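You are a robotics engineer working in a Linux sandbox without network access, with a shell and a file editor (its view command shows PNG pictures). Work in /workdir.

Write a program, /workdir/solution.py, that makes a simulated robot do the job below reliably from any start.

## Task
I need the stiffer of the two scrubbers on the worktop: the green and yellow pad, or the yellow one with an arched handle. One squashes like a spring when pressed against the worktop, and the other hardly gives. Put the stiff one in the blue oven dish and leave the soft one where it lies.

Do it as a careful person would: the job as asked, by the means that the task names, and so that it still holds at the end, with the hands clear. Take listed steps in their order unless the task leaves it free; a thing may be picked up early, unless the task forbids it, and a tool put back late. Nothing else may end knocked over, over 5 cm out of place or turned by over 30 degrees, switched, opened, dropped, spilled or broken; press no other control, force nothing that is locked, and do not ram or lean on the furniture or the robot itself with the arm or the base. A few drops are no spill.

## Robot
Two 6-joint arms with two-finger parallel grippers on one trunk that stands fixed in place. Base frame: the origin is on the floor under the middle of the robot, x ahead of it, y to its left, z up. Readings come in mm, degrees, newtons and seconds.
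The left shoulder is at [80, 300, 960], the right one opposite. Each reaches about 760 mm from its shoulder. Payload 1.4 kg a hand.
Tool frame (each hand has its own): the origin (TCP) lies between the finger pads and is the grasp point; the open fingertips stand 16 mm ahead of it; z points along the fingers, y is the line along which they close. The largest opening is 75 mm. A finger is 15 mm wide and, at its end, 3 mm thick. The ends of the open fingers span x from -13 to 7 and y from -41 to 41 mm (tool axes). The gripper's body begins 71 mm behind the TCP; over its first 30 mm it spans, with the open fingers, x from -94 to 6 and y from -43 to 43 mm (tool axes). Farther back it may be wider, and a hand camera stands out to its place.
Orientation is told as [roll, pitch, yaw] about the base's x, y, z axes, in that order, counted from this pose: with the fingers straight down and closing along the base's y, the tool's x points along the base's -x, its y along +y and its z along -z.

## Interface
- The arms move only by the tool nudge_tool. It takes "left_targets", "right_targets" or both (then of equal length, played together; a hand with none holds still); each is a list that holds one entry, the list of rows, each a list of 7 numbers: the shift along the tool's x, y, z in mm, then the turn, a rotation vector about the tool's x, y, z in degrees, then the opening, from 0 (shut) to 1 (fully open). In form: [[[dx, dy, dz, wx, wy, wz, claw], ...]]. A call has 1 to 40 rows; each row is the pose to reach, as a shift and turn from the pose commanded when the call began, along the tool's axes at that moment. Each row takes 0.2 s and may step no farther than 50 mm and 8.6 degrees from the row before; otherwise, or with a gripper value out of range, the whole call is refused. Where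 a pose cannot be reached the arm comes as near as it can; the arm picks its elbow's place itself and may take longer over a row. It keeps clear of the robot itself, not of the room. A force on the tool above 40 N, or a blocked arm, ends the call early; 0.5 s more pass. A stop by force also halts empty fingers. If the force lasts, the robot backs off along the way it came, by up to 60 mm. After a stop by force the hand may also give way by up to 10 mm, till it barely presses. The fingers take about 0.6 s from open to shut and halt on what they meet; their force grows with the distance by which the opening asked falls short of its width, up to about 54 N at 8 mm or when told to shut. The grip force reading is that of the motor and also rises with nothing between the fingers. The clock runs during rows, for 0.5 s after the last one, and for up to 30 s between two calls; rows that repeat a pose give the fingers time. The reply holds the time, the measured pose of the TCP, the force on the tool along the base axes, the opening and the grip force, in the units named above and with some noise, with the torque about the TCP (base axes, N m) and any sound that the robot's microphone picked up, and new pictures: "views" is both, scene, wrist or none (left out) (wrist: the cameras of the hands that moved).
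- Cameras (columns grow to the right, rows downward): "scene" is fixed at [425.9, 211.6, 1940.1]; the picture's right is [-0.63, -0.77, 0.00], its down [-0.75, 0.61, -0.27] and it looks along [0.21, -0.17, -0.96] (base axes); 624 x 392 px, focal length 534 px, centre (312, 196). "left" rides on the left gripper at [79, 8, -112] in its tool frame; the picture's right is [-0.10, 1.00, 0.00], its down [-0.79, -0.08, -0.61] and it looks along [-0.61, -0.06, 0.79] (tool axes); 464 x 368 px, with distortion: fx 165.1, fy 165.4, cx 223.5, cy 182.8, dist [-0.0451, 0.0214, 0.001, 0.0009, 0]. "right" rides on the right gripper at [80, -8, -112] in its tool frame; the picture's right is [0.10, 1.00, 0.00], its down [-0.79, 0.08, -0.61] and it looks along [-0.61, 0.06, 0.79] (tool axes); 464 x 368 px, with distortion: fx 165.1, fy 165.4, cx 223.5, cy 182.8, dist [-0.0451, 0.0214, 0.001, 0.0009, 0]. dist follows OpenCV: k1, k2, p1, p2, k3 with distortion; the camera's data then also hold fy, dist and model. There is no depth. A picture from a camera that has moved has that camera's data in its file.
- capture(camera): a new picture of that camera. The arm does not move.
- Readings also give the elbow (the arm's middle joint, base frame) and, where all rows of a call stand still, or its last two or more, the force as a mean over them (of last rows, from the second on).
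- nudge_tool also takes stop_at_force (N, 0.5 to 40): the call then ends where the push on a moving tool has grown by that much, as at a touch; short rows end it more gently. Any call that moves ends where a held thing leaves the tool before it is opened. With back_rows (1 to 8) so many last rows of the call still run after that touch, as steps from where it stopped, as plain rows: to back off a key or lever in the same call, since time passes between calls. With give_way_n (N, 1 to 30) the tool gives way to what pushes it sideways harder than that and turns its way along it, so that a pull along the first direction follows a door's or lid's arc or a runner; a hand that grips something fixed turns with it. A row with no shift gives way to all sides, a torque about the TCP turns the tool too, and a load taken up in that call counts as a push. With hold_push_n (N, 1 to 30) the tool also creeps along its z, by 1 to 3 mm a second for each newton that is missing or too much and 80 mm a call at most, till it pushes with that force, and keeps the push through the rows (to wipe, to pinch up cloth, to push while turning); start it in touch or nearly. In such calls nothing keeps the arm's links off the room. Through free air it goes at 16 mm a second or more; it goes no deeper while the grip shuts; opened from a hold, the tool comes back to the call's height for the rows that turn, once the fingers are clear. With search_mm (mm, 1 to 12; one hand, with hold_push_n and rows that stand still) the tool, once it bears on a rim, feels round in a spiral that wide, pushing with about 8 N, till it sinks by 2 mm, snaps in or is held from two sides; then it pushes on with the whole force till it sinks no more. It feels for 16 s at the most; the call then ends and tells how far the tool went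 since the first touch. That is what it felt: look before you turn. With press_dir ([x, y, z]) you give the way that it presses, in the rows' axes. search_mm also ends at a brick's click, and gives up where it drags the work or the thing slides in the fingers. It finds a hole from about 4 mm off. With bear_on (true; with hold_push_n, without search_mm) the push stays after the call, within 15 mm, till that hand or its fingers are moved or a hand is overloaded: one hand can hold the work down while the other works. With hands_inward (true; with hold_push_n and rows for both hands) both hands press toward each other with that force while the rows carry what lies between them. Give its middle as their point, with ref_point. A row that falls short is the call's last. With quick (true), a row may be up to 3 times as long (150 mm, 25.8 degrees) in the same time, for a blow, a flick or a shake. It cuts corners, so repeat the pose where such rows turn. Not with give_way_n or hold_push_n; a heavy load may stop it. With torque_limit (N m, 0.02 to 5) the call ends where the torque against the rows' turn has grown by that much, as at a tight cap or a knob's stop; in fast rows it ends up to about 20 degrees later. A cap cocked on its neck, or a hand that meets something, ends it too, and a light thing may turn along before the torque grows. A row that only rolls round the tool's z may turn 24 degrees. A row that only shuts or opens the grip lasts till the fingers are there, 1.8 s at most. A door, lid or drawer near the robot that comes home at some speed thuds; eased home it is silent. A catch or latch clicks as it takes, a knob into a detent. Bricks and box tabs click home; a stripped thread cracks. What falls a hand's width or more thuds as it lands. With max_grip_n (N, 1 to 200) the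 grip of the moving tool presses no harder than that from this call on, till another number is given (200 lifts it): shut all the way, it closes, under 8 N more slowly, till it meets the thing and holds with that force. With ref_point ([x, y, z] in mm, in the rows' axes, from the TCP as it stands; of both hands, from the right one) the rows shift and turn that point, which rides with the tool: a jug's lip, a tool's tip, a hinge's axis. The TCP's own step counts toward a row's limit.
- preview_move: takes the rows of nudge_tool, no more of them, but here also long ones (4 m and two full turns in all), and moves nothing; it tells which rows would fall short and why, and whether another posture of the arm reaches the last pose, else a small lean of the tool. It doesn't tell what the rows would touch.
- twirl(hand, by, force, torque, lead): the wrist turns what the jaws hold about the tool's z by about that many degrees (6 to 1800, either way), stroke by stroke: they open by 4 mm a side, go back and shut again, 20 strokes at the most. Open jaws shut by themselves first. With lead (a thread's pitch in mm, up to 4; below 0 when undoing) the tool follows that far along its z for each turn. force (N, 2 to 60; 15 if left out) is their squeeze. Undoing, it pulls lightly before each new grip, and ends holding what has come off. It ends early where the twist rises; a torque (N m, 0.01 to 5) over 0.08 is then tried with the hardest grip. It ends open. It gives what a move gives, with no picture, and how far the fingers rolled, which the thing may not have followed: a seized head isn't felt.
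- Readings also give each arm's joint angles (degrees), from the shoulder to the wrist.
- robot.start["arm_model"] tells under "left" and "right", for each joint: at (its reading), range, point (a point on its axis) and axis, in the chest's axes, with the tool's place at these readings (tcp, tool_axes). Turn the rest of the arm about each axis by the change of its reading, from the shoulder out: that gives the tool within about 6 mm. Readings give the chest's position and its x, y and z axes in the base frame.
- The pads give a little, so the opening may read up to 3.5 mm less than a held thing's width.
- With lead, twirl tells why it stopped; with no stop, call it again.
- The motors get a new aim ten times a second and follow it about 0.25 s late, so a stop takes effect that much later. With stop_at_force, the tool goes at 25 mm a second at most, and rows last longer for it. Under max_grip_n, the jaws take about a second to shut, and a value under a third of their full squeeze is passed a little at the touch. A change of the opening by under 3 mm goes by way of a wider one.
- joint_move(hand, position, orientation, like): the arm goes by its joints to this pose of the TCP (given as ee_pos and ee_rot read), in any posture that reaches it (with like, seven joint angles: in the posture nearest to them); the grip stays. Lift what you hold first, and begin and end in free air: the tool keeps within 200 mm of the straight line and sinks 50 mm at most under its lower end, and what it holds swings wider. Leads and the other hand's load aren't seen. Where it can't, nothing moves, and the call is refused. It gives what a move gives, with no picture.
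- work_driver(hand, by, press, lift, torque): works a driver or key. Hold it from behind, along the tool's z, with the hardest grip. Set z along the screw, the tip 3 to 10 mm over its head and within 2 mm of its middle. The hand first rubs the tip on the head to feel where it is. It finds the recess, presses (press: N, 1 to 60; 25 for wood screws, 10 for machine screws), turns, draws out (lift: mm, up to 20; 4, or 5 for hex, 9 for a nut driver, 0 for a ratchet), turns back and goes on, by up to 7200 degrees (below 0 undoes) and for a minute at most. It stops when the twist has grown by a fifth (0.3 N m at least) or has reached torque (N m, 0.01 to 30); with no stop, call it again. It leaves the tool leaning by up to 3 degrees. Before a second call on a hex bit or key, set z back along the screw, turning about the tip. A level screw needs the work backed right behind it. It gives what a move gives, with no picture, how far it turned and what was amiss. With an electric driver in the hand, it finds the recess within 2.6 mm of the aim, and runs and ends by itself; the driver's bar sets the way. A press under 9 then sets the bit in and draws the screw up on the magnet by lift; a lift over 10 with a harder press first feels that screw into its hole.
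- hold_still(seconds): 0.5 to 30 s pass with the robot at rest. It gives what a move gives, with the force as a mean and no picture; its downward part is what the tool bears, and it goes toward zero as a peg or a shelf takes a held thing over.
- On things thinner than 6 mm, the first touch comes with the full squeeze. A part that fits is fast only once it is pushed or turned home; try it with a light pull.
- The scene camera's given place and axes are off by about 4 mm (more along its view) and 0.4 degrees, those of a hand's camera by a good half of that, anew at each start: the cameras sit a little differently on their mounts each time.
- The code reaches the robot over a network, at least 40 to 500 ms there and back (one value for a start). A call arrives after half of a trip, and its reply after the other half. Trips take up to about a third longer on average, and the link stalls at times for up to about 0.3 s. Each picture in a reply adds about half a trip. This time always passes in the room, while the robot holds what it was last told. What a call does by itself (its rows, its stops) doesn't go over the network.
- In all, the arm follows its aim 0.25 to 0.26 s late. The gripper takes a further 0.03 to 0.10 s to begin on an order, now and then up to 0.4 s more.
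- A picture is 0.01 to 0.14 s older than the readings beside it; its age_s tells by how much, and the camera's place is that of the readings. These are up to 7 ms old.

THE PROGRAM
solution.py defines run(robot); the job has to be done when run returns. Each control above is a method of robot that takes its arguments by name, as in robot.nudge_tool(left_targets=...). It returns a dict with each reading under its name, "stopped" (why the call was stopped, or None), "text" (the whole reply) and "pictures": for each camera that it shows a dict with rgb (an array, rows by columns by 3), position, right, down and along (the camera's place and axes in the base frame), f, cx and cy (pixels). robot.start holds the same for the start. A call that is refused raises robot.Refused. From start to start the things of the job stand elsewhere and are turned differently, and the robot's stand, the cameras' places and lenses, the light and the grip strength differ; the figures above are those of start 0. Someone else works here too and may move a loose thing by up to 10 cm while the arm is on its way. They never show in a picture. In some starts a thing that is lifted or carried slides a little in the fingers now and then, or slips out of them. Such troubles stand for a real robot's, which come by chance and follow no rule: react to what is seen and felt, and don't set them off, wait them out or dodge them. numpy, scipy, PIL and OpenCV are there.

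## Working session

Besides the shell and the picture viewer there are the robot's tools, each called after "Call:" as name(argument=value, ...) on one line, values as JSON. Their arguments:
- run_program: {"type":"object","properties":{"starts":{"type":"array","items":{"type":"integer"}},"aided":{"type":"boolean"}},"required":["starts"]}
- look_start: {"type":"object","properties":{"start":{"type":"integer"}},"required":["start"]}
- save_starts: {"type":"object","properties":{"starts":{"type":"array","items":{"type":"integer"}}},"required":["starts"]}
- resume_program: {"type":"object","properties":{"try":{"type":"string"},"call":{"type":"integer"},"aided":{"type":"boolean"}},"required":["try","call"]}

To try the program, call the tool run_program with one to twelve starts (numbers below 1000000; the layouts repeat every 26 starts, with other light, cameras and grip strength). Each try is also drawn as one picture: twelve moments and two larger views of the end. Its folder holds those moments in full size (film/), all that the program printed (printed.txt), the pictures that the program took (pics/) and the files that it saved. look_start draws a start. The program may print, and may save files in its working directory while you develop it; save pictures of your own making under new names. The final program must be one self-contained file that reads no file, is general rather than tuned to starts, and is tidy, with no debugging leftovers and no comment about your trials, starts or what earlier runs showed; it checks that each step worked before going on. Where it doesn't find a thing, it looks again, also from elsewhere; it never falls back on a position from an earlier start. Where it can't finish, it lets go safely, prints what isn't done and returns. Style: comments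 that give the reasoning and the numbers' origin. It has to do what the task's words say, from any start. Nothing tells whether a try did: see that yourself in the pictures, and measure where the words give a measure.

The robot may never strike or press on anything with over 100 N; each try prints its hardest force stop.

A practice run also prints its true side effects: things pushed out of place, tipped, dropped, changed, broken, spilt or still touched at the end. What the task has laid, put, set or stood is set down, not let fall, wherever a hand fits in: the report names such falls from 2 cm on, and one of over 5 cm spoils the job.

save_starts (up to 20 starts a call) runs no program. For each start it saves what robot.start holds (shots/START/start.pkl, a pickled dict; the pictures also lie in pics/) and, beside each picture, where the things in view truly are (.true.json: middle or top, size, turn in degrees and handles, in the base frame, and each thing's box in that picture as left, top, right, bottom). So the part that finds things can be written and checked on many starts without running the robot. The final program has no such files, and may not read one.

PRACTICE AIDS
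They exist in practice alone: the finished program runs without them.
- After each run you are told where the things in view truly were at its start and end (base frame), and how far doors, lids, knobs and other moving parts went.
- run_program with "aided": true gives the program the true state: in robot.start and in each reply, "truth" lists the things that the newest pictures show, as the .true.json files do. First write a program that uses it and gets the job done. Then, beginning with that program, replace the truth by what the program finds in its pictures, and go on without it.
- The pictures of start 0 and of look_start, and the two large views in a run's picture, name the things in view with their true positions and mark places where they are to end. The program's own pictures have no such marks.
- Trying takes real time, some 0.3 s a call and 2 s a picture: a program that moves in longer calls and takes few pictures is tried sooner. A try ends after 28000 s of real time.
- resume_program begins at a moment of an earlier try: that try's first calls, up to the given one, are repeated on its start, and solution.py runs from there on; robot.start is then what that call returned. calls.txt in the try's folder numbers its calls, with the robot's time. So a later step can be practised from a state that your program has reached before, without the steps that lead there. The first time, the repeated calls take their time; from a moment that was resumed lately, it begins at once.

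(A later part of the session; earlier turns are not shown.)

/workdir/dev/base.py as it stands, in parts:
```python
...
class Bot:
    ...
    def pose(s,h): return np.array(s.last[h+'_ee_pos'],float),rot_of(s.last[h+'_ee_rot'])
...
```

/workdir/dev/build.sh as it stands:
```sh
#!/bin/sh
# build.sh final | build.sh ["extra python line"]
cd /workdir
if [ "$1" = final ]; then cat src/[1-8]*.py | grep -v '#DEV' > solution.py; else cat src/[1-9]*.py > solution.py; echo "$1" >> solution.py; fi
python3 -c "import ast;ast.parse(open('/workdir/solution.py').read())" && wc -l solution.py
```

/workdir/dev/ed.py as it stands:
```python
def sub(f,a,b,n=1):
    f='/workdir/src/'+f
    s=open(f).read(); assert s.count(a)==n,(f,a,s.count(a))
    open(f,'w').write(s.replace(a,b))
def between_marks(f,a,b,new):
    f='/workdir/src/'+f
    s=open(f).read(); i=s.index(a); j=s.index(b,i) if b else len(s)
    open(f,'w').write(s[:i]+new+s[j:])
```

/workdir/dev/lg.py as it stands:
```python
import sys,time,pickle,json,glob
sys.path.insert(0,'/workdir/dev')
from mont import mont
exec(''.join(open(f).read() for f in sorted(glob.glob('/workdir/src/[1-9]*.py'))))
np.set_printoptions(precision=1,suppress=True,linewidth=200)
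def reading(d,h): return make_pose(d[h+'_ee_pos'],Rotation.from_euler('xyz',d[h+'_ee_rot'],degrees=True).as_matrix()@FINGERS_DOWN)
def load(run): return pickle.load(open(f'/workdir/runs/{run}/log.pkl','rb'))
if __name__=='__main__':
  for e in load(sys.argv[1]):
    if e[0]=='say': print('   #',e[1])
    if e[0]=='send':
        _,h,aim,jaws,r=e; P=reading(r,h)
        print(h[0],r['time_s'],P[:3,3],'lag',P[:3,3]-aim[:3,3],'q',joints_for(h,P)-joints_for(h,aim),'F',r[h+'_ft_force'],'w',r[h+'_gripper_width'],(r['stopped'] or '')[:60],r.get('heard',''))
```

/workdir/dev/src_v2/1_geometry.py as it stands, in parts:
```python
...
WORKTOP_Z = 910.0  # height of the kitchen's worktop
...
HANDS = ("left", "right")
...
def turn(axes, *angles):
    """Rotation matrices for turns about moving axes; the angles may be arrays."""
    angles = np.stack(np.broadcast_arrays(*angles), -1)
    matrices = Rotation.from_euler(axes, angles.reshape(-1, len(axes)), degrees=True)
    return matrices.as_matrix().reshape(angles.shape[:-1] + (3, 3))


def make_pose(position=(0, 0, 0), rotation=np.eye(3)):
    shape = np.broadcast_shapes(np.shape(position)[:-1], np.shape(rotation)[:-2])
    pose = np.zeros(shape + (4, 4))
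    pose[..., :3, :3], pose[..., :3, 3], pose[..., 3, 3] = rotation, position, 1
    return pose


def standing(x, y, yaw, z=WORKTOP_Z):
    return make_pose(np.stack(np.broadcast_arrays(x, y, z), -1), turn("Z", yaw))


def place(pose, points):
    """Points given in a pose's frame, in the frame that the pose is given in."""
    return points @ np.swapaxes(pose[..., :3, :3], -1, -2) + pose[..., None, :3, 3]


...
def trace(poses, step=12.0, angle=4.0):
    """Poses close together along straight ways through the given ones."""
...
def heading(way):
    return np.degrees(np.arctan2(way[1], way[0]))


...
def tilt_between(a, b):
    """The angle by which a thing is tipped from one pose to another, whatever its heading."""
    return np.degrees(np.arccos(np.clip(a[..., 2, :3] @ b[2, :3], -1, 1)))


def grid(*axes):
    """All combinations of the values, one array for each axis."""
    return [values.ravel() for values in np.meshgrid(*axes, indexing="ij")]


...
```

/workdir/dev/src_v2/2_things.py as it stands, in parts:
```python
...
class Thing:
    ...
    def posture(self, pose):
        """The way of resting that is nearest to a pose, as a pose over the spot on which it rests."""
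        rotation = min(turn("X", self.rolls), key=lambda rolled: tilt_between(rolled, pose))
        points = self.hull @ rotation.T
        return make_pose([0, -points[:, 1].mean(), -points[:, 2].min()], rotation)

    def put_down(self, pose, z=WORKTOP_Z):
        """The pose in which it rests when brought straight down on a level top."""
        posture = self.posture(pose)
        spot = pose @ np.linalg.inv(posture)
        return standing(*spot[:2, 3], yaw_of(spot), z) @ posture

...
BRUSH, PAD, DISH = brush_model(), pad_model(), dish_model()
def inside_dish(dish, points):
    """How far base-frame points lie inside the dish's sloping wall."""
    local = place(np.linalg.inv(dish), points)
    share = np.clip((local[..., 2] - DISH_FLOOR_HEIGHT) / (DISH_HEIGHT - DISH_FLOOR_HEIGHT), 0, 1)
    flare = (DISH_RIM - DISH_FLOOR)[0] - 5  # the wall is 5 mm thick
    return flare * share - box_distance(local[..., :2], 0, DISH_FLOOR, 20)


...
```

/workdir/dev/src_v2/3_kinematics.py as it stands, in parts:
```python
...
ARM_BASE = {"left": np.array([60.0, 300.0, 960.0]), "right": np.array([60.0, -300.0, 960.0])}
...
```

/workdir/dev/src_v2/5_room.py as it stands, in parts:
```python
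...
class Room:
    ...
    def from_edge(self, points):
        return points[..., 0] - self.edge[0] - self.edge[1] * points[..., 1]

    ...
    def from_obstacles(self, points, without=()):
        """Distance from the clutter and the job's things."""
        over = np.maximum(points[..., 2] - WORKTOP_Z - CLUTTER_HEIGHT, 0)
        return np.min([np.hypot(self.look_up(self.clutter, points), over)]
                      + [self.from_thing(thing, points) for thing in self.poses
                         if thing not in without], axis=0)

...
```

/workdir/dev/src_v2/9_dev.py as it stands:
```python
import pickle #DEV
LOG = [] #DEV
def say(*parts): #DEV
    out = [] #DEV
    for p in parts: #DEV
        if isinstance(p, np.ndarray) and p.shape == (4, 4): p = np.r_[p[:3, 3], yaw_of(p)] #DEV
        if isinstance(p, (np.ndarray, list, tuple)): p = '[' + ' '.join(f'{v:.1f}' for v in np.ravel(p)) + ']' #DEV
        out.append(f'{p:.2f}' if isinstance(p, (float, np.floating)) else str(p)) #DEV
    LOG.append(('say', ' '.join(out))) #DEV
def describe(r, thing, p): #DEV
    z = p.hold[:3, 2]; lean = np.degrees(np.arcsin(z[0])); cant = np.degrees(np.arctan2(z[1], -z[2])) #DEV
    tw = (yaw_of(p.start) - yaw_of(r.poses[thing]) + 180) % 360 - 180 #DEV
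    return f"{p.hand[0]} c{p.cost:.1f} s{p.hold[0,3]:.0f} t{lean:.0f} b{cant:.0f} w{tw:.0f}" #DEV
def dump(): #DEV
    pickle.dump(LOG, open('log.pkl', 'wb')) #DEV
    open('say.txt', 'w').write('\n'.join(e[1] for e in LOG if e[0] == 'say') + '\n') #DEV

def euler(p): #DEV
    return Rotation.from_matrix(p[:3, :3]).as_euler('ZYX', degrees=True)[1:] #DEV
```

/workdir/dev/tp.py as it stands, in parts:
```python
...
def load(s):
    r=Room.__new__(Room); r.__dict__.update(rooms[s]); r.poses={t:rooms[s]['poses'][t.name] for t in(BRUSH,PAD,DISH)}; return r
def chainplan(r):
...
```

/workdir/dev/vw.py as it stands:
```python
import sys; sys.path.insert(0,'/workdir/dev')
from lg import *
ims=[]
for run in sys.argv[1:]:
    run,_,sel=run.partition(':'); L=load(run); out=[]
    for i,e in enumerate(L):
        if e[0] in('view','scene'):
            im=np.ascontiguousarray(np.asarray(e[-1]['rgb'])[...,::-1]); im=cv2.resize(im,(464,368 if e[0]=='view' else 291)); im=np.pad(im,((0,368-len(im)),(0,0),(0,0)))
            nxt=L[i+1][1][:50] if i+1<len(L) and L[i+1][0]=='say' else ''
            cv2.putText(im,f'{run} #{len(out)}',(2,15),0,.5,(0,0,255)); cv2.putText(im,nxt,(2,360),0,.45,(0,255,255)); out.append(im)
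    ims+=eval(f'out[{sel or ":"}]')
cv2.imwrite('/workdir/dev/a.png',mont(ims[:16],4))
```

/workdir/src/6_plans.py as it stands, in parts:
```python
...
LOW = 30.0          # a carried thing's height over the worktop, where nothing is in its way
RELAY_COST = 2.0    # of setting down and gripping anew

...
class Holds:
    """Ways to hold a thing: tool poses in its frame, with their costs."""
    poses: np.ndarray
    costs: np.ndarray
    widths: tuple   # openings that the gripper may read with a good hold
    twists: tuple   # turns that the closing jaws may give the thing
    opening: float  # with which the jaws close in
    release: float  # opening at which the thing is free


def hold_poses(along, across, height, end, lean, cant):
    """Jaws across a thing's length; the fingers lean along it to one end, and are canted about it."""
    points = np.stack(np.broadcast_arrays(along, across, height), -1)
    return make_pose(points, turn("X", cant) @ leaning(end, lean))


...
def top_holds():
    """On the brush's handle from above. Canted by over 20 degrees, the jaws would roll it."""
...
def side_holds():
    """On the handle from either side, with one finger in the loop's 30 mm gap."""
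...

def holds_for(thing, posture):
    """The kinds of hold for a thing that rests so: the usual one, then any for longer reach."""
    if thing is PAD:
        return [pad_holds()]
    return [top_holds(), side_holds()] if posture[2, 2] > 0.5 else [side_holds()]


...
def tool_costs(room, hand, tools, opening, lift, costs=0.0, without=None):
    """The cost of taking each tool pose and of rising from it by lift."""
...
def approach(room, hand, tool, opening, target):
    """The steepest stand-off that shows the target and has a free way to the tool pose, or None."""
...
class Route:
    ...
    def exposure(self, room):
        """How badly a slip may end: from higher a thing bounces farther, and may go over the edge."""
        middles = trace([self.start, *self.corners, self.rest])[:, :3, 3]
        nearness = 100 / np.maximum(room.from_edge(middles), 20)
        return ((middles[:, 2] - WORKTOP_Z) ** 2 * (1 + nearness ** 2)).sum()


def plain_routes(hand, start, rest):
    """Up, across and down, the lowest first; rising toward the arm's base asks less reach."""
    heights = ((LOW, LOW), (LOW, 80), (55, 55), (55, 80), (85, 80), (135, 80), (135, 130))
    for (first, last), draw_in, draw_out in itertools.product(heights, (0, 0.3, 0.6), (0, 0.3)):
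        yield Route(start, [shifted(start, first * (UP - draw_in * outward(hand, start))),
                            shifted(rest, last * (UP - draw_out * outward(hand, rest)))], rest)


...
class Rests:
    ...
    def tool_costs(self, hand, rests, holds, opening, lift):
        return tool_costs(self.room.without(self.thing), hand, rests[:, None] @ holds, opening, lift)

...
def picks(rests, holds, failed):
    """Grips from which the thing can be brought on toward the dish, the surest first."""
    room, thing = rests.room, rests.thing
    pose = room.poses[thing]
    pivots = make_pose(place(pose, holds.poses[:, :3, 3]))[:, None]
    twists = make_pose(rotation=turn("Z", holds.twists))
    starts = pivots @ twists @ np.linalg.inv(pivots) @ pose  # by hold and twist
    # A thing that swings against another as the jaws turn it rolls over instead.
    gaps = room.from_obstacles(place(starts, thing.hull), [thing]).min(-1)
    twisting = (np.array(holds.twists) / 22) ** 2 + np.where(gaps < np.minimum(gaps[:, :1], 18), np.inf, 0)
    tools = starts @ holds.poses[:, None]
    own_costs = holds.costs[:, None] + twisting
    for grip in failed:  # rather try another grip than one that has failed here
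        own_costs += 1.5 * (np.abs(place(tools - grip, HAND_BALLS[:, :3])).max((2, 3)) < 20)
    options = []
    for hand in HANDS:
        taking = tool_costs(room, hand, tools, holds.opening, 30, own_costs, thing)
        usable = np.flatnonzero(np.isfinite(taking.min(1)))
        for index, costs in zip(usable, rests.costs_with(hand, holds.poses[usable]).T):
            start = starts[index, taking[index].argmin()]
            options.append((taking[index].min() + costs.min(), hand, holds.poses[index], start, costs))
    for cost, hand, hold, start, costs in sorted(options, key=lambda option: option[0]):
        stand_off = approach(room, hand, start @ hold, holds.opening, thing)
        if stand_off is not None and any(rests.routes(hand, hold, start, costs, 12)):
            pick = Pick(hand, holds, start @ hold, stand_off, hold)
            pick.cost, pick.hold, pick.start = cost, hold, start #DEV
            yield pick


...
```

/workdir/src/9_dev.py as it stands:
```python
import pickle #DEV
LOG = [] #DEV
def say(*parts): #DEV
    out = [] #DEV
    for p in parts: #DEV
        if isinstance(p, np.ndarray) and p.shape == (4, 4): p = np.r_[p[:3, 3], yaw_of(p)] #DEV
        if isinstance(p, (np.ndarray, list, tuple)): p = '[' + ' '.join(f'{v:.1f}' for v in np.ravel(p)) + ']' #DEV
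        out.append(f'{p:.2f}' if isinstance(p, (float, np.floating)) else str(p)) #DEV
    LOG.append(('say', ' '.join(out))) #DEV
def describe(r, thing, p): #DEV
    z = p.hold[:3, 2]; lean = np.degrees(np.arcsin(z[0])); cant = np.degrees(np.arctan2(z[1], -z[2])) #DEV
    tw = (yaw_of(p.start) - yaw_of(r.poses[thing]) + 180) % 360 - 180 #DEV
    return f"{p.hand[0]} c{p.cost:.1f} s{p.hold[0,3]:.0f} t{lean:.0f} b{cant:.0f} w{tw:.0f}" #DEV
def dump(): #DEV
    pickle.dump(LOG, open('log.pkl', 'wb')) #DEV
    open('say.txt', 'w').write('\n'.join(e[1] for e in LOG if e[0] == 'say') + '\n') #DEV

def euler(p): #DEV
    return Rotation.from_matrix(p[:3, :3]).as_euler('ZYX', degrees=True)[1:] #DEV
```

Call:
run_program(starts=[33,35,42,45,48,62])

```text
start 33: the program ran to its end; ended at 201 s after 84 calls; force stops 0; side effects: none; picture: runs/019_start33/film.png
truly, at the start (base frame, mm): scrubbing brush middle [530.0, -308.0, 952.0], turned -94.0 degrees; baking dish top [619.0, 129.0, 916.0], turned 82.0 degrees; oven dish middle [619.0, 129.0, 940.0], turned 82.0 degrees; honey jar middle [800.0, 480.0, 958.0], turned 90.0 degrees; blender plug middle [830.0, 247.0, 978.0], turned 0.0 degrees
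truly, at the end (base frame, mm): scrubbing brush middle [620.0, 117.0, 942.0], turned 178.0 degrees; baking dish top [619.0, 129.0, 916.0], turned 82.0 degrees; oven dish middle [619.0, 129.0, 940.0], turned 82.0 degrees
truly, parts that move: blender rotor turns from 0 (shut) to 360 (open) degrees: 0 at the start, 0 to 0 on the way, 0 at the end; front right burner knob turns from 0 (shut) to 245 (open) degrees: 230 at the start, 230 to 230 on the way, 230 at the end; back right burner knob turns from 0 (shut) to 245 (open) degrees: 0 at the start, 0 to 0 on the way, 0 at the end
The pad gives 2.02 mm a newton.
The brush gives 0.40 mm a newton: the brush is the stiffer.
Looking again: FORCED DROP.
Done: the brush is in the dish.

start 35: the program ran to its end; ended at 143 s after 59 calls; force stops 0; side effects: none; picture: runs/019_start35/film.png
truly, at the start (base frame, mm): scrubbing brush middle [706.0, -375.0, 952.0], turned -169.0 degrees; baking dish top [658.0, 146.0, 916.0], turned 73.0 degrees; oven dish middle [658.0, 146.0, 940.0], turned 73.0 degrees; sponge middle [721.0, -120.0, 926.0]; pantry cupboard left door middle [544.0, -289.0, 483.0], turned to 0.0 degrees (shut 0.0, open 100.0)
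truly, at the end (base frame, mm): scrubbing brush middle [718.0, -122.0, 966.0], turned -153.0 degrees; baking dish top [658.0, 146.0, 916.0], turned 73.0 degrees; oven dish middle [658.0, 146.0, 940.0], turned 73.0 degrees
truly, parts that move: pantry cupboard left door turns from 0 (shut) to 100 (open) degrees: 0 at the start, 0 to 0 on the way, 0 at the end; blender rotor turns from 0 (shut) to 360 (open) degrees: 0 at the start, 0 to 0 on the way, 0 at the end; front right burner knob turns from 0 (shut) to 245 (open) degrees: 230 at the start, 230 to 230 on the way, 230 at the end; back right burner knob turns from 0 (shut) to 245 (open) degrees: 0 at the start, 0 to 0 on the way, 0 at the end
The pad gives 2.45 mm a newton.
The brush gives 0.65 mm a newton: the brush is the stiffer.
Looking again: FORCED DROP.
Not done: the stiffer scrubber is not in the dish, as no hand can get a grip on the brush.

start 42: the program ran to its end; ended at 171 s after 78 calls; force stops 0; side effects: none; picture: runs/019_start42/film.png
truly, at the start (base frame, mm): scrubbing brush middle [579.0, -267.0, 952.0], turned -143.0 degrees; baking dish top [624.0, 102.0, 916.0], turned 110.0 degrees; oven dish middle [624.0, 102.0, 940.0], turned 110.0 degrees; sponge middle [720.0, -183.0, 926.0]; pantry cupboard left door middle [494.0, -239.0, 483.0], turned to 0.0 degrees (shut 0.0, open 100.0); spice jar middle [815.0, -280.0, 960.0], turned 110.0 degrees; lid middle [815.0, -280.0, 1004.0], turned 110.0 degrees; honey jar middle [800.0, 480.0, 958.0], turned 90.0 degrees; blender plug middle [830.0, 247.0, 978.0], turned 0.0 degrees
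truly, at the end (base frame, mm): scrubbing brush middle [648.0, 46.0, 958.0], turned -128.0 degrees; baking dish top [624.0, 102.0, 916.0], turned 110.0 degrees; oven dish middle [624.0, 102.0, 940.0], turned 110.0 degrees
truly, parts that move: pantry cupboard left door turns from 0 (shut) to 100 (open) degrees: 0 at the start, 0 to 0 on the way, 0 at the end; blender rotor turns from 0 (shut) to 360 (open) degrees: 0 at the start, 0 to 0 on the way, 0 at the end; front right burner knob turns from 0 (shut) to 245 (open) degrees: 230 at the start, 230 to 230 on the way, 230 at the end; back right burner knob turns from 0 (shut) to 245 (open) degrees: 0 at the start, 0 to 0 on the way, 0 at the end
The pad gives 3.54 mm a newton.
The brush gives 0.32 mm a newton: the brush is the stiffer.
Looking again: FORCED DROP.
Done: the brush is in the dish.

start 45: the program ran to its end; ended at 132 s after 49 calls; force stops 0; side effects: scrubbing brush was dropped, not set down; picture: runs/019_start45/film.png
truly, at the start (base frame, mm): scrubbing brush middle [593.0, -336.0, 952.0], turned 118.0 degrees; baking dish top [569.0, 195.0, 916.0], turned 89.0 degrees; oven dish middle [569.0, 195.0, 940.0], turned 89.0 degrees; pantry cupboard right door middle [494.0, -581.0, 483.0], turned to 0.0 degrees (shut 0.0, open 100.0)
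truly, at the end (base frame, mm): scrubbing brush middle [542.0, 156.0, 942.0], turned -153.0 degrees; baking dish top [569.0, 195.0, 916.0], turned 88.0 degrees; oven dish middle [569.0, 195.0, 940.0], turned 88.0 degrees
truly, parts that move: pantry cupboard right door turns from 0 (shut) to 100 (open) degrees: 0 at the start, 0 to 0 on the way, 0 at the end; blender rotor turns from 0 (shut) to 360 (open) degrees: 0 at the start, 0 to 0 on the way, 0 at the end; front right burner knob turns from 0 (shut) to 245 (open) degrees: 230 at the start, 230 to 230 on the way, 230 at the end; back right burner knob turns from 0 (shut) to 245 (open) degrees: 0 at the start, 0 to 0 on the way, 0 at the end
The pad gives 2.20 mm a newton.
The brush gives 0.42 mm a newton: the brush is the stiffer.
Looking again: FORCED DROP.
Done: the brush is in the dish.

start 48: the program ran to its end; ended at 122 s after 53 calls; force stops 0; side effects: none; picture: runs/019_start48/film.png
truly, at the start (base frame, mm): scrubbing brush middle [710.0, -337.0, 952.0], turned -125.0 degrees; baking dish top [620.0, 84.0, 916.0], turned 86.0 degrees; oven dish middle [620.0, 84.0, 940.0], turned 86.0 degrees; sponge middle [770.0, -164.0, 926.0]; pantry cupboard left door middle [544.0, -189.0, 483.0], turned to 0.0 degrees (shut 0.0, open 100.0)
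truly, at the end (base frame, mm): scrubbing brush middle [673.0, -165.0, 936.0], turned -129.0 degrees; baking dish top [620.0, 84.0, 916.0], turned 86.0 degrees; oven dish middle [620.0, 84.0, 940.0], turned 86.0 degrees
truly, parts that move: pantry cupboard left door turns from 0 (shut) to 100 (open) degrees: 0 at the start, 0 to 0 on the way, 0 at the end; blender rotor turns from 0 (shut) to 360 (open) degrees: 0 at the start, 0 to 0 on the way, 0 at the end; front right burner knob turns from 0 (shut) to 245 (open) degrees: 230 at the start, 230 to 230 on the way, 230 at the end; back right burner knob turns from 0 (shut) to 245 (open) degrees: 0 at the start, 0 to 0 on the way, 0 at the end
The pad gives 2.12 mm a newton.
The brush gives 0.38 mm a newton: the brush is the stiffer.
Looking again: FORCED DROP.
Not done: the stiffer scrubber is not in the dish, as no hand can get a grip on the brush.

start 62: the program ran to its end; ended at 188 s after 80 calls; force stops 0; side effects: none; picture: runs/019_start62/film.png
truly, at the start (base frame, mm): scrubbing brush middle [591.0, -39.0, 952.0], turned 10.0 degrees; baking dish top [660.0, 391.0, 916.0], turned 90.0 degrees; oven dish middle [660.0, 391.0, 940.0], turned 90.0 degrees; sponge middle [770.0, 131.0, 926.0]; pantry cupboard left door middle [544.0, -189.0, 483.0], turned to 0.0 degrees (shut 0.0, open 100.0)
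truly, at the end (base frame, mm): scrubbing brush middle [688.0, 115.0, 936.0], turned 36.0 degrees; baking dish top [660.0, 391.0, 916.0], turned 90.0 degrees; oven dish middle [660.0, 391.0, 940.0], turned 90.0 degrees
truly, parts that move: pantry cupboard left door turns from 0 (shut) to 100 (open) degrees: 0 at the start, 0 to 0 on the way, 0 at the end; blender rotor turns from 0 (shut) to 360 (open) degrees: 0 at the start, 0 to 0 on the way, 0 at the end; front right burner knob turns from 0 (shut) to 245 (open) degrees: 230 at the start, 230 to 230 on the way, 230 at the end
The pad gives 1.65 mm a newton.
Looking again: the brush is not where it was.
The brush gives 0.48 mm a newton: the brush is the stiffer.
Looking again: the left arm stopped in row 9 (left hand): the held thing left the tool; the commanded pose is now the measured one.
Looking again: FORCED DROP.
Not done: the stiffer scrubber is not in the dish, as no hand can get a grip on the brush.
```

```bash
cd /workdir; cat dev/tf.py; for s in 35 48 62; do tail -3 runs/019_start$s/say.txt | cut -c1-120; done; python3 dev/vw.py 019_start35:-2: 019_start48:-2: 019_start62:-2: 019_start45:-2:
```

```text
import os; os.environ['OMP_NUM_THREADS']='1'; os.environ['OPENBLAS_NUM_THREADS']='1'
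import sys; sys.path.insert(0,'/workdir/dev')
from tp import *
from multiprocessing import Pool
mode=sys.argv[1]
def one(a):
    s,k=a; rng=np.random.default_rng(s*100+k); r=load(s)
    for _ in range(200):
        r=load(s)
        if mode=='lie':
            b=r.poses[BRUSH]; d=r.poses[DISH]; t=rng.uniform(0,.6)
            xy=b[:2,3]*(1-t)+d[:2,3]*t+rng.normal(0,20,2)-[15,0]
            p=BRUSH.put_down(standing(*xy,yaw_of(b)+rng.normal(0,20))@make_pose(rotation=turn("X",rng.choice([109,-109])))); th=BRUSH
        else:
            th={'brush':BRUSH,'dish':DISH,'pad':PAD}[mode]; a=rng.uniform(0,6.28)
            p=shifted(r.poses[th],rng.uniform(40,100)*np.array([np.cos(a),np.sin(a),0]))
        pts=place(p,th.hull)
        if r.from_obstacles(pts,[th]).min()>5 and r.from_edge(pts).min()>0 and inside_dish(r.poses[DISH],pts).max()<(-5 if th is not DISH else 1e9): break
    else: return s,k,None,['skip']
    r.poses[th]=p
    return s,k,np.r_[p[:2,3],yaw_of(p),np.sign(p[2,1])],chainplan(r)
if __name__=='__main__':
    with Pool(int(os.cpu_count())) as P: res=P.map(one,[(s,k) for s in range(26) for k in range(int(sys.argv[2]))])
    ok=[r for r in res if 'dish' in r[3][-1]]
    print(len(ok),'of',len([r for r in res if r[2] is not None]))
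    for r in res:
        if 'dish' not in r[3][-1] and r[2] is not None or len(sys.argv)>3: print(r[0],r[1],r[2],*r[3],sep=' | ')
survey brush 0.61 [731.7 -144.5 910.0 30.1]
cheapest 3.42
closely brush 0.34 [705.0 -102.7 947.6 -151.0] [-0.0 -109.0] 910.00
survey brush 0.56 [686.3 -172.5 910.0 43.7]
cheapest 3.43
closely brush 0.32 [653.3 -140.3 947.6 -131.6] [0.0 -109.0] 910.00
survey brush 0.66 [689.2 106.9 910.0 36.5]
cheapest 3.25
closely brush 0.41 [660.1 148.0 947.6 34.3] [-0.0 109.0] 910.00
```

View /workdir/dev/a.png

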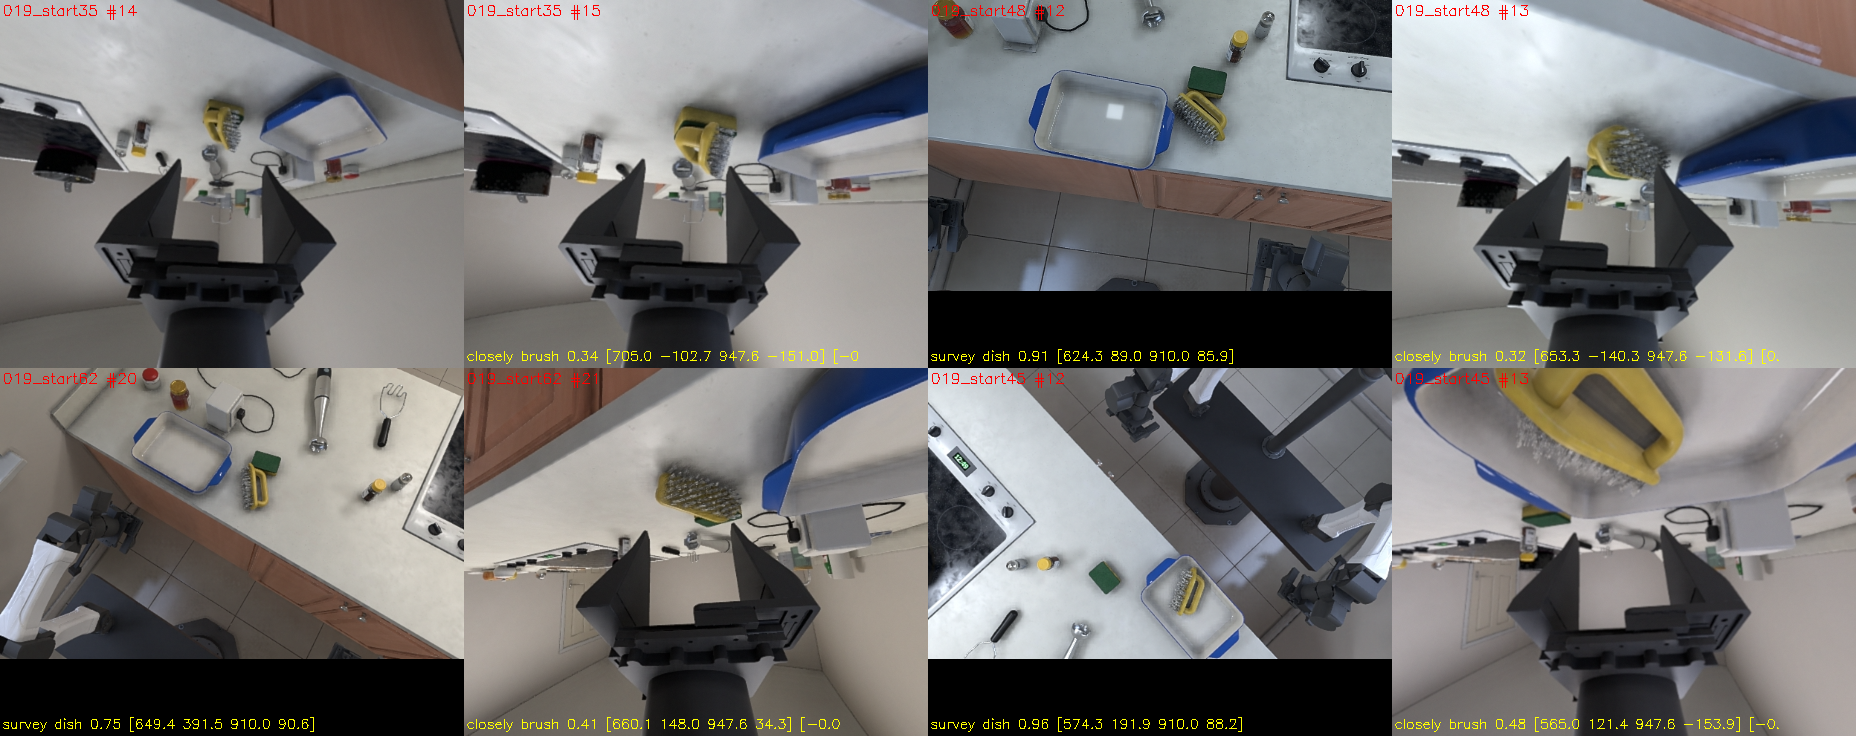

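```bash
cd /workdir && cat > dev/tl.py <<'EOF'
import os; os.environ['OMP_NUM_THREADS']='1'; os.environ['OPENBLAS_NUM_THREADS']='1'
import sys; sys.path.insert(0,'/workdir/dev')
from tp import *
def lying(x,y,yaw,roll): return BRUSH.put_down(make_pose([x,y,947.6],turn("ZX",yaw,roll)))
def mk(along,z,y,leans,cants,opening):
    a,end,lean,cant,side=grid(along,[0,180],leans,cants,[-1,1])
    return hold_poses(a,-y*side,z,end,lean,side*cant),opening
kinds={'side52':mk([-24,-8,6],74,7,[0,15,27,37,45,52],[70,80,90,100],42),
 'side64':mk([-36,-24,-8,6,20],74,7,[0,15,27,37,45,52,58,64],[70,80,90,100],42),
 'plate90':mk([-34,-8,20],16,15,[0,15,27,37,45,52,58,64],[90],70),
 'plate109':mk([-34,-8,20],16,15,[0,15,27,37,45,52,58,64],[90,100,109],70),
 'plate125':mk([-34,-8,20],16,15,[0,15,27,37,45,52,58,64],[90,100,109,125],70),
 'nose':mk([60],16,5,[0,15,27,37,45,52,58,64],[90,100,109],75)}
def feasible(r,kind,tw=(0,-12,12,-22,22)):
    H,op=kinds[kind]; pose=r.poses[BRUSH]
    piv=make_pose(place(pose,H[:,:3,3]))[:,None]
    tools=(piv@make_pose(rotation=turn("Z",tw))@np.linalg.inv(piv)@pose@H[:,None]).reshape(-1,4,4)
    for h in HANDS:
        c=tool_costs(r,h,tools,op,30,0.0,BRUSH)
        for i in np.argsort(c)[:25]:
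            if np.isfinite(c[i]) and approach(r,h,tools[i],op,BRUSH) is not None: return True
    return False
cases=[(9,705,-102.7,-151,-109),(22,653.3,-140.3,-131.6,-109),(10,660,148,34.3,109)]
for s,*c in cases:
    r=load(s); r.poses[BRUSH]=lying(*c); print(s,{k:feasible(r,k) for k in kinds})
res=[]
for s in range(26):
  for k in range(4):
    rng=np.random.default_rng(s*100+k); r=load(s)
    for _ in range(200):
        r=load(s); b=r.poses[BRUSH]; d=r.poses[DISH]; t=rng.uniform(0,.7)
        xy=b[:2,3]*(1-t)+d[:2,3]*t+rng.normal(0,25,2)
        hand='right' if xy[1]<-60 or d[1,3]<200 else 'left'
        yaw=heading(xy-ARM_BASE[hand][:2])+rng.choice([0,180])+rng.normal(0,32)
        p=BRUSH.put_down(standing(*xy,yaw)@make_pose(rotation=turn("X",rng.choice([109,-109])))); pts=place(p,BRUSH.hull)
        if r.from_obstacles(pts,[BRUSH]).min()>3 and r.from_edge(pts).min()>-20 and inside_dish(d,pts).max()<-5: break
    r.poses[BRUSH]=p; res.append([feasible(r,k) for k in kinds])
res=np.array(res); print(dict(zip(kinds,res.mean(0).round(2))))
for j,k in enumerate(kinds): print('side64 or',k,(res[:,1]|res[:,j]).mean().round(2))
EOF
time python3 dev/tl.py
```

```text
9 {'side52': False, 'side64': False, 'plate90': False, 'plate109': False, 'plate125': True, 'nose': True}
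22 {'side52': False, 'side64': False, 'plate90': True, 'plate109': True, 'plate125': True, 'nose': True}
10 {'side52': False, 'side64': False, 'plate90': True, 'plate109': True, 'plate125': True, 'nose': False}
{'side52': np.float64(0.69), 'side64': np.float64(0.74), 'plate90': np.float64(0.89), 'plate109': np.float64(0.93), 'plate125': np.float64(0.97), 'nose': np.float64(0.75)}
side64 or side52 0.74
side64 or side64 0.74
side64 or plate90 0.91
side64 or plate109 0.95
side64 or plate125 0.99
side64 or nose 0.92
real	0m6.232s
user	0m5.885s
sys	0m0.276s
```

```bash
cd /workdir && cat > dev/e4.py <<'EOF'
import sys; sys.path.insert(0,'/workdir/dev')
from ed import *
sub('6_plans.py','''    release: float  # opening at which the thing is free
''','''    release: float  # opening at which the thing is free
    rolls: tuple = (0,)  # turns toward upright that the closing jaws may give it
''')
sub('6_plans.py','''def holds_for(thing, posture):''','''def plate_holds():
    """Across a fallen brush's plate and bristles, 36 mm together, with one finger in the loop's gap."""
    along, end, lean, side = grid([-34, -21, -8, 6, 20], [0, 180], [0, 15, 27, 37, 45, 52, 58, 64], [-1, 1])
    costs = ((along + 8) / 40) ** 2 + 0.5 * (lean / 50) ** 4
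    return Holds(hold_poses(along, -15 * side, 14, end, lean, side * 90), costs, (24, 42),
                 (0, -12, 12, -22, 22), 70, 60, rolls=(0, 10, 19, 32))


def holds_for(thing, posture):''')
sub('6_plans.py','''else [side_holds()]''','''else [side_holds(), plate_holds()]''')
between_marks('6_plans.py','''    twists = make_pose(rotation=turn("Z", holds.twists))''','''    tools = starts @''','''    twist, roll = grid(holds.twists, holds.rolls)
    rolled = pose[:3, :3] @ turn("X", -np.sign(pose[2, 1]) * roll) @ pose[:3, :3].T
    twists = make_pose(rotation=turn("Z", twist) @ rolled)
    starts = pivots @ twists @ np.linalg.inv(pivots) @ pose  # by hold and twist
    # A thing that swings against another as the jaws turn it rolls over instead.
    gaps = room.from_obstacles(place(starts, thing.hull), [thing]).min(-1)
    blocked = (gaps < np.minimum(gaps[:, :1], 18)) & (twist != 0)
    twisting = np.where(blocked, np.inf, (twist ** 2 + roll ** 2) / 22 ** 2)
''')
between_marks('6_plans.py','''        """How badly a slip may end''','''def plain_routes''','''        """How badly a slip may end: from higher a thing bounces farther, over the edge or out of reach."""
        middles = trace([self.start, *self.corners, self.rest])[:, :3, 3]
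        radius = np.min([np.hypot(*(middles - base)[:, :2].T) for base in ARM_BASE.values()], axis=0)
        nearness = 100 / np.maximum([room.from_edge(middles), FALLEN_REACH - radius], 20)
        return ((middles[:, 2] - WORKTOP_Z) ** 2 * (1 + (nearness ** 2).sum(0))).sum()


''')
sub('6_plans.py','''RELAY_COST = 2.0 ''','''FALLEN_REACH = 720  # from an arm's base: beyond it no hold fits a brush that lies on its side
RELAY_COST = 2.0 ''')
sub('9_dev.py','''w{tw:.0f}"''','''w{tw:.0f} z{p.hold[2,3]:.0f} r{tilt_between(p.start, r.poses[thing]):.0f}"''')
EOF
python3 dev/e4.py; cat > dev/tl2.py <<'EOF'
import sys; sys.path.insert(0,'/workdir/dev')
from tp import *
def lying(x,y,yaw,roll): return BRUSH.put_down(make_pose([x,y,947.6],turn("ZX",yaw,roll)))
for s,*c in [(9,705,-102.7,-151,-109),(22,653.3,-140.3,-131.6,-109),(10,660,148,34.3,109)]:
    r=load(s); r.poses[BRUSH]=lying(*c); t=time.time(); print(s,*chainplan(r),f'{time.time()-t:.0f}s',sep=' | ')
EOF
python3 dev/tl2.py; time python3 dev/tf.py lie 2
```

```text
9 | r c29.1 s20 t-58 b90 w22 z14 r32>[ 573. -125. -120.] 180/59,52/68 | r c5.5 s20 t-64 b90 w0 z14 r0>dish[-13.  15. 120.] 52/68,58/124,96/124 | 2s
22 | r c3.9 s20 t-52 b90 w0 z14 r19>dish[-29.   3.  96.] 102/117,68/124 | 1s
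10 | l c4.8 s-34 t52 b-90 w0 z14 r32>dish[ 27.   3. -60.] 110/114,128/124 | 2s
47 of 52
0 | 0 | [691.  37.  66.   1.] | NONE
0 | 1 | [708.  -6.  38.   1.] | r c19.1 s-34 t64 b-90 w-12 z14 r32>[668.  70. -15.] 138/59,88/68 | l c8.8 s-24 t52 b-80 w0 z74 r0>[702.  62. -45.] 88/68,122/68 | l c7.1 s-24 t52 b-80 w12 z74 r0>[695. 107. -30.] 113/68,115/68 | l c7.1 s-24 t52 b-80 w12 z74 r0>[687.  35. -60.] 104/68,107/68
17 | 0 | [ 597. -160.   91.    1.] | r c18.3 s-8 t52 b-90 w-12 z14 r32>[688. -90. -15.] 32/59,113/68 | r c9.2 s-8 t37 b-80 w0 z74 r0>[687. -45. -60.] 113/68,112/68 | l c6.6 s6 t52 b-80 w0 z74 r0>[682.  22. -45.] 112/68,107/68 | l c5.6 s6 t52 b-80 w12 z74 r0>[687.  -5. -60.] 94/68,112/68
17 | 1 | [645. -50.  60.   1.] | r c15.7 s-34 t58 b-90 w-12 z14 r19>[668.  50. -15.] 81/62,93/68 | r c9.5 s-24 t37 b-80 w0 z74 r0>[687. -45. -60.] 93/68,112/68 | l c6.6 s6 t52 b-80 w0 z74 r0>[682.  22. -45.] 112/68,107/68 | l c5.6 s6 t52 b-80 w12 z74 r0>[687.  -5. -60.] 94/68,112/68
25 | 1 | [ 718. -259.   93.    1.] | NONE
real	1m10.526s
user	2m5.909s
sys	0m7.685s
```

```bash
cd /workdir && python3 - <<'EOF'
import sys; sys.path.insert(0,'/workdir/dev')
from ed import *
sub('6_plans.py','''    return [top_holds(), side_holds()] if posture[2, 2] > 0.5 else [side_holds(), plate_holds()]''','''    return [top_holds() if posture[2, 2] > 0.5 else plate_holds(), side_holds()]''')
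EOF
python3 dev/tl2.py; python3 dev/tf.py lie 2;  dev/build.sh "FORCE['drop']='rim'"
```

```text
9 | r c22.0 s20 t-58 b90 w22 z14 r32>[ 573. -145. -120.] 180/59,52/68 | r c6.2 s20 t-64 b90 w0 z14 r0>dish[-13.  15. 120.] 52/68,65/124,96/124 | 1s
22 | r c3.9 s20 t-52 b90 w0 z14 r19>dish[-11.  10. 108.] 102/117,63/124 | 1s
10 | l c4.8 s-34 t52 b-90 w0 z14 r32>dish[ 27.   3. -60.] 110/114,128/124 | 1s
50 of 52
0 | 0 | [691.  37.  66.   1.] | NONE
25 | 1 | [ 718. -259.   93.    1.] | NONE
1555 solution.py
```

Call:
run_program(starts=[35,48,62,57,63,49])

```text
start 35: the program ran to its end; ended at 298 s after 128 calls; force stops 0; side effects: sponge tipped; sponge was pushed out of place; picture: runs/020_start35/film.png
truly, at the start (base frame, mm): scrubbing brush middle [706.0, -375.0, 952.0], turned -169.0 degrees; baking dish top [658.0, 146.0, 916.0], turned 73.0 degrees; oven dish middle [658.0, 146.0, 940.0], turned 73.0 degrees; sponge middle [721.0, -120.0, 926.0]; pantry cupboard left door middle [544.0, -289.0, 483.0], turned to 0.0 degrees (shut 0.0, open 100.0)
truly, at the end (base frame, mm): scrubbing brush middle [641.0, 89.0, 942.0], turned -164.0 degrees; baking dish top [658.0, 146.0, 916.0], turned 73.0 degrees; oven dish middle [658.0, 146.0, 940.0], turned 73.0 degrees
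truly, parts that move: pantry cupboard left door turns from 0 (shut) to 100 (open) degrees: 0 at the start, 0 to 0 on the way, 0 at the end; blender rotor turns from 0 (shut) to 360 (open) degrees: 0 at the start, 0 to 0 on the way, 0 at the end; front right burner knob turns from 0 (shut) to 245 (open) degrees: 230 at the start, 230 to 230 on the way, 230 at the end; back right burner knob turns from 0 (shut) to 245 (open) degrees: 0 at the start, 0 to 0 on the way, 0 at the end
The pad gives 2.44 mm a newton.
The brush gives 0.54 mm a newton: the brush is the stiffer.
Looking again: FORCED DROP.
Looking again: the brush is not where it was.
Done: the brush is in the dish.

start 48: the program ran to its end; ended at 180 s after 85 calls; force stops 0; side effects: none; picture: runs/020_start48/film.png
truly, at the start (base frame, mm): scrubbing brush middle [710.0, -337.0, 952.0], turned -125.0 degrees; baking dish top [620.0, 84.0, 916.0], turned 86.0 degrees; oven dish middle [620.0, 84.0, 940.0], turned 86.0 degrees; sponge middle [770.0, -164.0, 926.0]; pantry cupboard left door middle [544.0, -189.0, 483.0], turned to 0.0 degrees (shut 0.0, open 100.0)
truly, at the end (base frame, mm): scrubbing brush middle [609.0, 47.0, 958.0], turned -130.0 degrees; baking dish top [620.0, 84.0, 916.0], turned 86.0 degrees; oven dish middle [620.0, 84.0, 940.0], turned 86.0 degrees
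truly, parts that move: pantry cupboard left door turns from 0 (shut) to 100 (open) degrees: 0 at the start, 0 to 0 on the way, 0 at the end; blender rotor turns from 0 (shut) to 360 (open) degrees: 0 at the start, 0 to 0 on the way, 0 at the end; front right burner knob turns from 0 (shut) to 245 (open) degrees: 230 at the start, 230 to 230 on the way, 230 at the end; back right burner knob turns from 0 (shut) to 245 (open) degrees: 0 at the start, 0 to 0 on the way, 0 at the end
The pad gives 2.13 mm a newton.
The brush gives 0.60 mm a newton: the brush is the stiffer.
Looking again: FORCED DROP.
Done: the brush is in the dish.

start 62: the program ran to its end; ended at 345 s after 154 calls; force stops 0; side effects: none; picture: runs/020_start62/film.png
truly, at the start (base frame, mm): scrubbing brush middle [591.0, -39.0, 952.0], turned 10.0 degrees; baking dish top [660.0, 391.0, 916.0], turned 90.0 degrees; oven dish middle [660.0, 391.0, 940.0], turned 90.0 degrees; sponge middle [770.0, 131.0, 926.0]; pantry cupboard left door middle [544.0, -189.0, 483.0], turned to 0.0 degrees (shut 0.0, open 100.0)
truly, at the end (base frame, mm): scrubbing brush middle [651.0, 324.0, 942.0], turned -17.0 degrees; baking dish top [660.0, 391.0, 916.0], turned 90.0 degrees; oven dish middle [660.0, 391.0, 940.0], turned 90.0 degrees
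truly, parts that move: pantry cupboard left door turns from 0 (shut) to 100 (open) degrees: 0 at the start, 0 to 0 on the way, 0 at the end; blender rotor turns from 0 (shut) to 360 (open) degrees: 0 at the start, 0 to 0 on the way, 0 at the end; dial turns from 0 (shut) to 355 (open) degrees: 0 at the start, 0 to 0 on the way, 0 at the end
The pad gives 2.60 mm a newton.
The brush gives 0.52 mm a newton: the brush is the stiffer.
Looking again: FORCED DROP.
Looking again: the brush is not where it was.
Done: the brush is in the dish.

start 57: the program ran to its end; ended at 270 s after 108 calls; force stops 0; side effects: none; picture: runs/020_start57/film.png
truly, at the start (base frame, mm): scrubbing brush middle [565.0, -376.0, 952.0], turned 146.0 degrees; baking dish top [571.0, 117.0, 916.0], turned -84.0 degrees; oven dish middle [571.0, 117.0, 940.0], turned -84.0 degrees
truly, at the end (base frame, mm): scrubbing brush middle [576.0, 69.0, 942.0], turned -156.0 degrees; baking dish top [571.0, 117.0, 916.0], turned -84.0 degrees; oven dish middle [571.0, 117.0, 940.0], turned -84.0 degrees
truly, parts that move: blender rotor turns from 0 (shut) to 360 (open) degrees: 0 at the start, 0 to 0 on the way, 0 at the end; front right burner knob turns from 0 (shut) to 245 (open) degrees: 230 at the start, 230 to 230 on the way, 230 at the end; back right burner knob turns from 0 (shut) to 245 (open) degrees: 0 at the start, 0 to 0 on the way, 0 at the end
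The pad gives 2.61 mm a newton.
The brush gives 0.33 mm a newton: the brush is the stiffer.
Looking again: FORCED DROP.
Looking again: the brush is not where it was.
Done: the brush is in the dish.

start 63: the program ran to its end; ended at 350 s after 168 calls; force stops 0; side effects: none; picture: runs/020_start63/film.png
truly, at the start (base frame, mm): scrubbing brush middle [602.0, -241.0, 952.0], turned -174.0 degrees; baking dish top [655.0, 163.0, 916.0], turned -80.0 degrees; oven dish middle [655.0, 163.0, 940.0], turned -80.0 degrees; sponge middle [770.0, -154.0, 926.0]; pantry cupboard left door middle [544.0, -289.0, 483.0], turned to 0.0 degrees (shut 0.0, open 100.0)
truly, at the end (base frame, mm): scrubbing brush middle [647.0, 185.0, 942.0], turned -163.0 degrees; baking dish top [655.0, 163.0, 916.0], turned -80.0 degrees; oven dish middle [655.0, 163.0, 940.0], turned -80.0 degrees
truly, parts that move: pantry cupboard left door turns from 0 (shut) to 100 (open) degrees: 0 at the start, 0 to 0 on the way, 0 at the end; blender rotor turns from 0 (shut) to 360 (open) degrees: 0 at the start, 0 to 0 on the way, 0 at the end; front right burner knob turns from 0 (shut) to 245 (open) degrees: 230 at the start, 230 to 230 on the way, 230 at the end; dial turns from 0 (shut) to 355 (open) degrees: 0 at the start, 0 to 0 on the way, 0 at the end
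The pad gives 2.72 mm a newton.
The brush gives 0.45 mm a newton: the brush is the stiffer.
Looking again: the right arm stopped in row 11 (right hand): the held thing left the tool; the commanded pose is now the measured one.
Looking again: the right arm stopped in row 2 (right hand): the held thing left the tool; the commanded pose is now the measured one.
Looking again: FORCED DROP.
Done: the brush is in the dish.

start 49: the program ran to its end; ended at 246 s after 119 calls; force stops 0; side effects: none; picture: runs/020_start49/film.png
truly, at the start (base frame, mm): scrubbing brush middle [606.0, -228.0, 952.0], turned 116.0 degrees; baking dish top [663.0, 159.0, 916.0], turned 68.0 degrees; oven dish middle [663.0, 159.0, 940.0], turned 68.0 degrees; sponge middle [770.0, -136.0, 926.0]; pantry cupboard left door middle [544.0, -239.0, 483.0], turned to 0.0 degrees (shut 0.0, open 100.0)
truly, at the end (base frame, mm): scrubbing brush middle [649.0, 116.0, 958.0], turned 32.0 degrees; baking dish top [663.0, 159.0, 916.0], turned 68.0 degrees; oven dish middle [663.0, 159.0, 940.0], turned 68.0 degrees
truly, parts that move: pantry cupboard left door turns from 0 (shut) to 100 (open) degrees: 0 at the start, 0 to 0 on the way, 0 at the end; blender rotor turns from 0 (shut) to 360 (open) degrees: 0 at the start, 0 to 0 on the way, 0 at the end; front right burner knob turns from 0 (shut) to 245 (open) degrees: 230 at the start, 230 to 230 on the way, 230 at the end
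The pad gives 2.16 mm a newton.
The brush gives 0.46 mm a newton: the brush is the stiffer.
Looking again: FORCED DROP.
Looking again: the brush is not where it was.
Done: the brush is in the dish.
```

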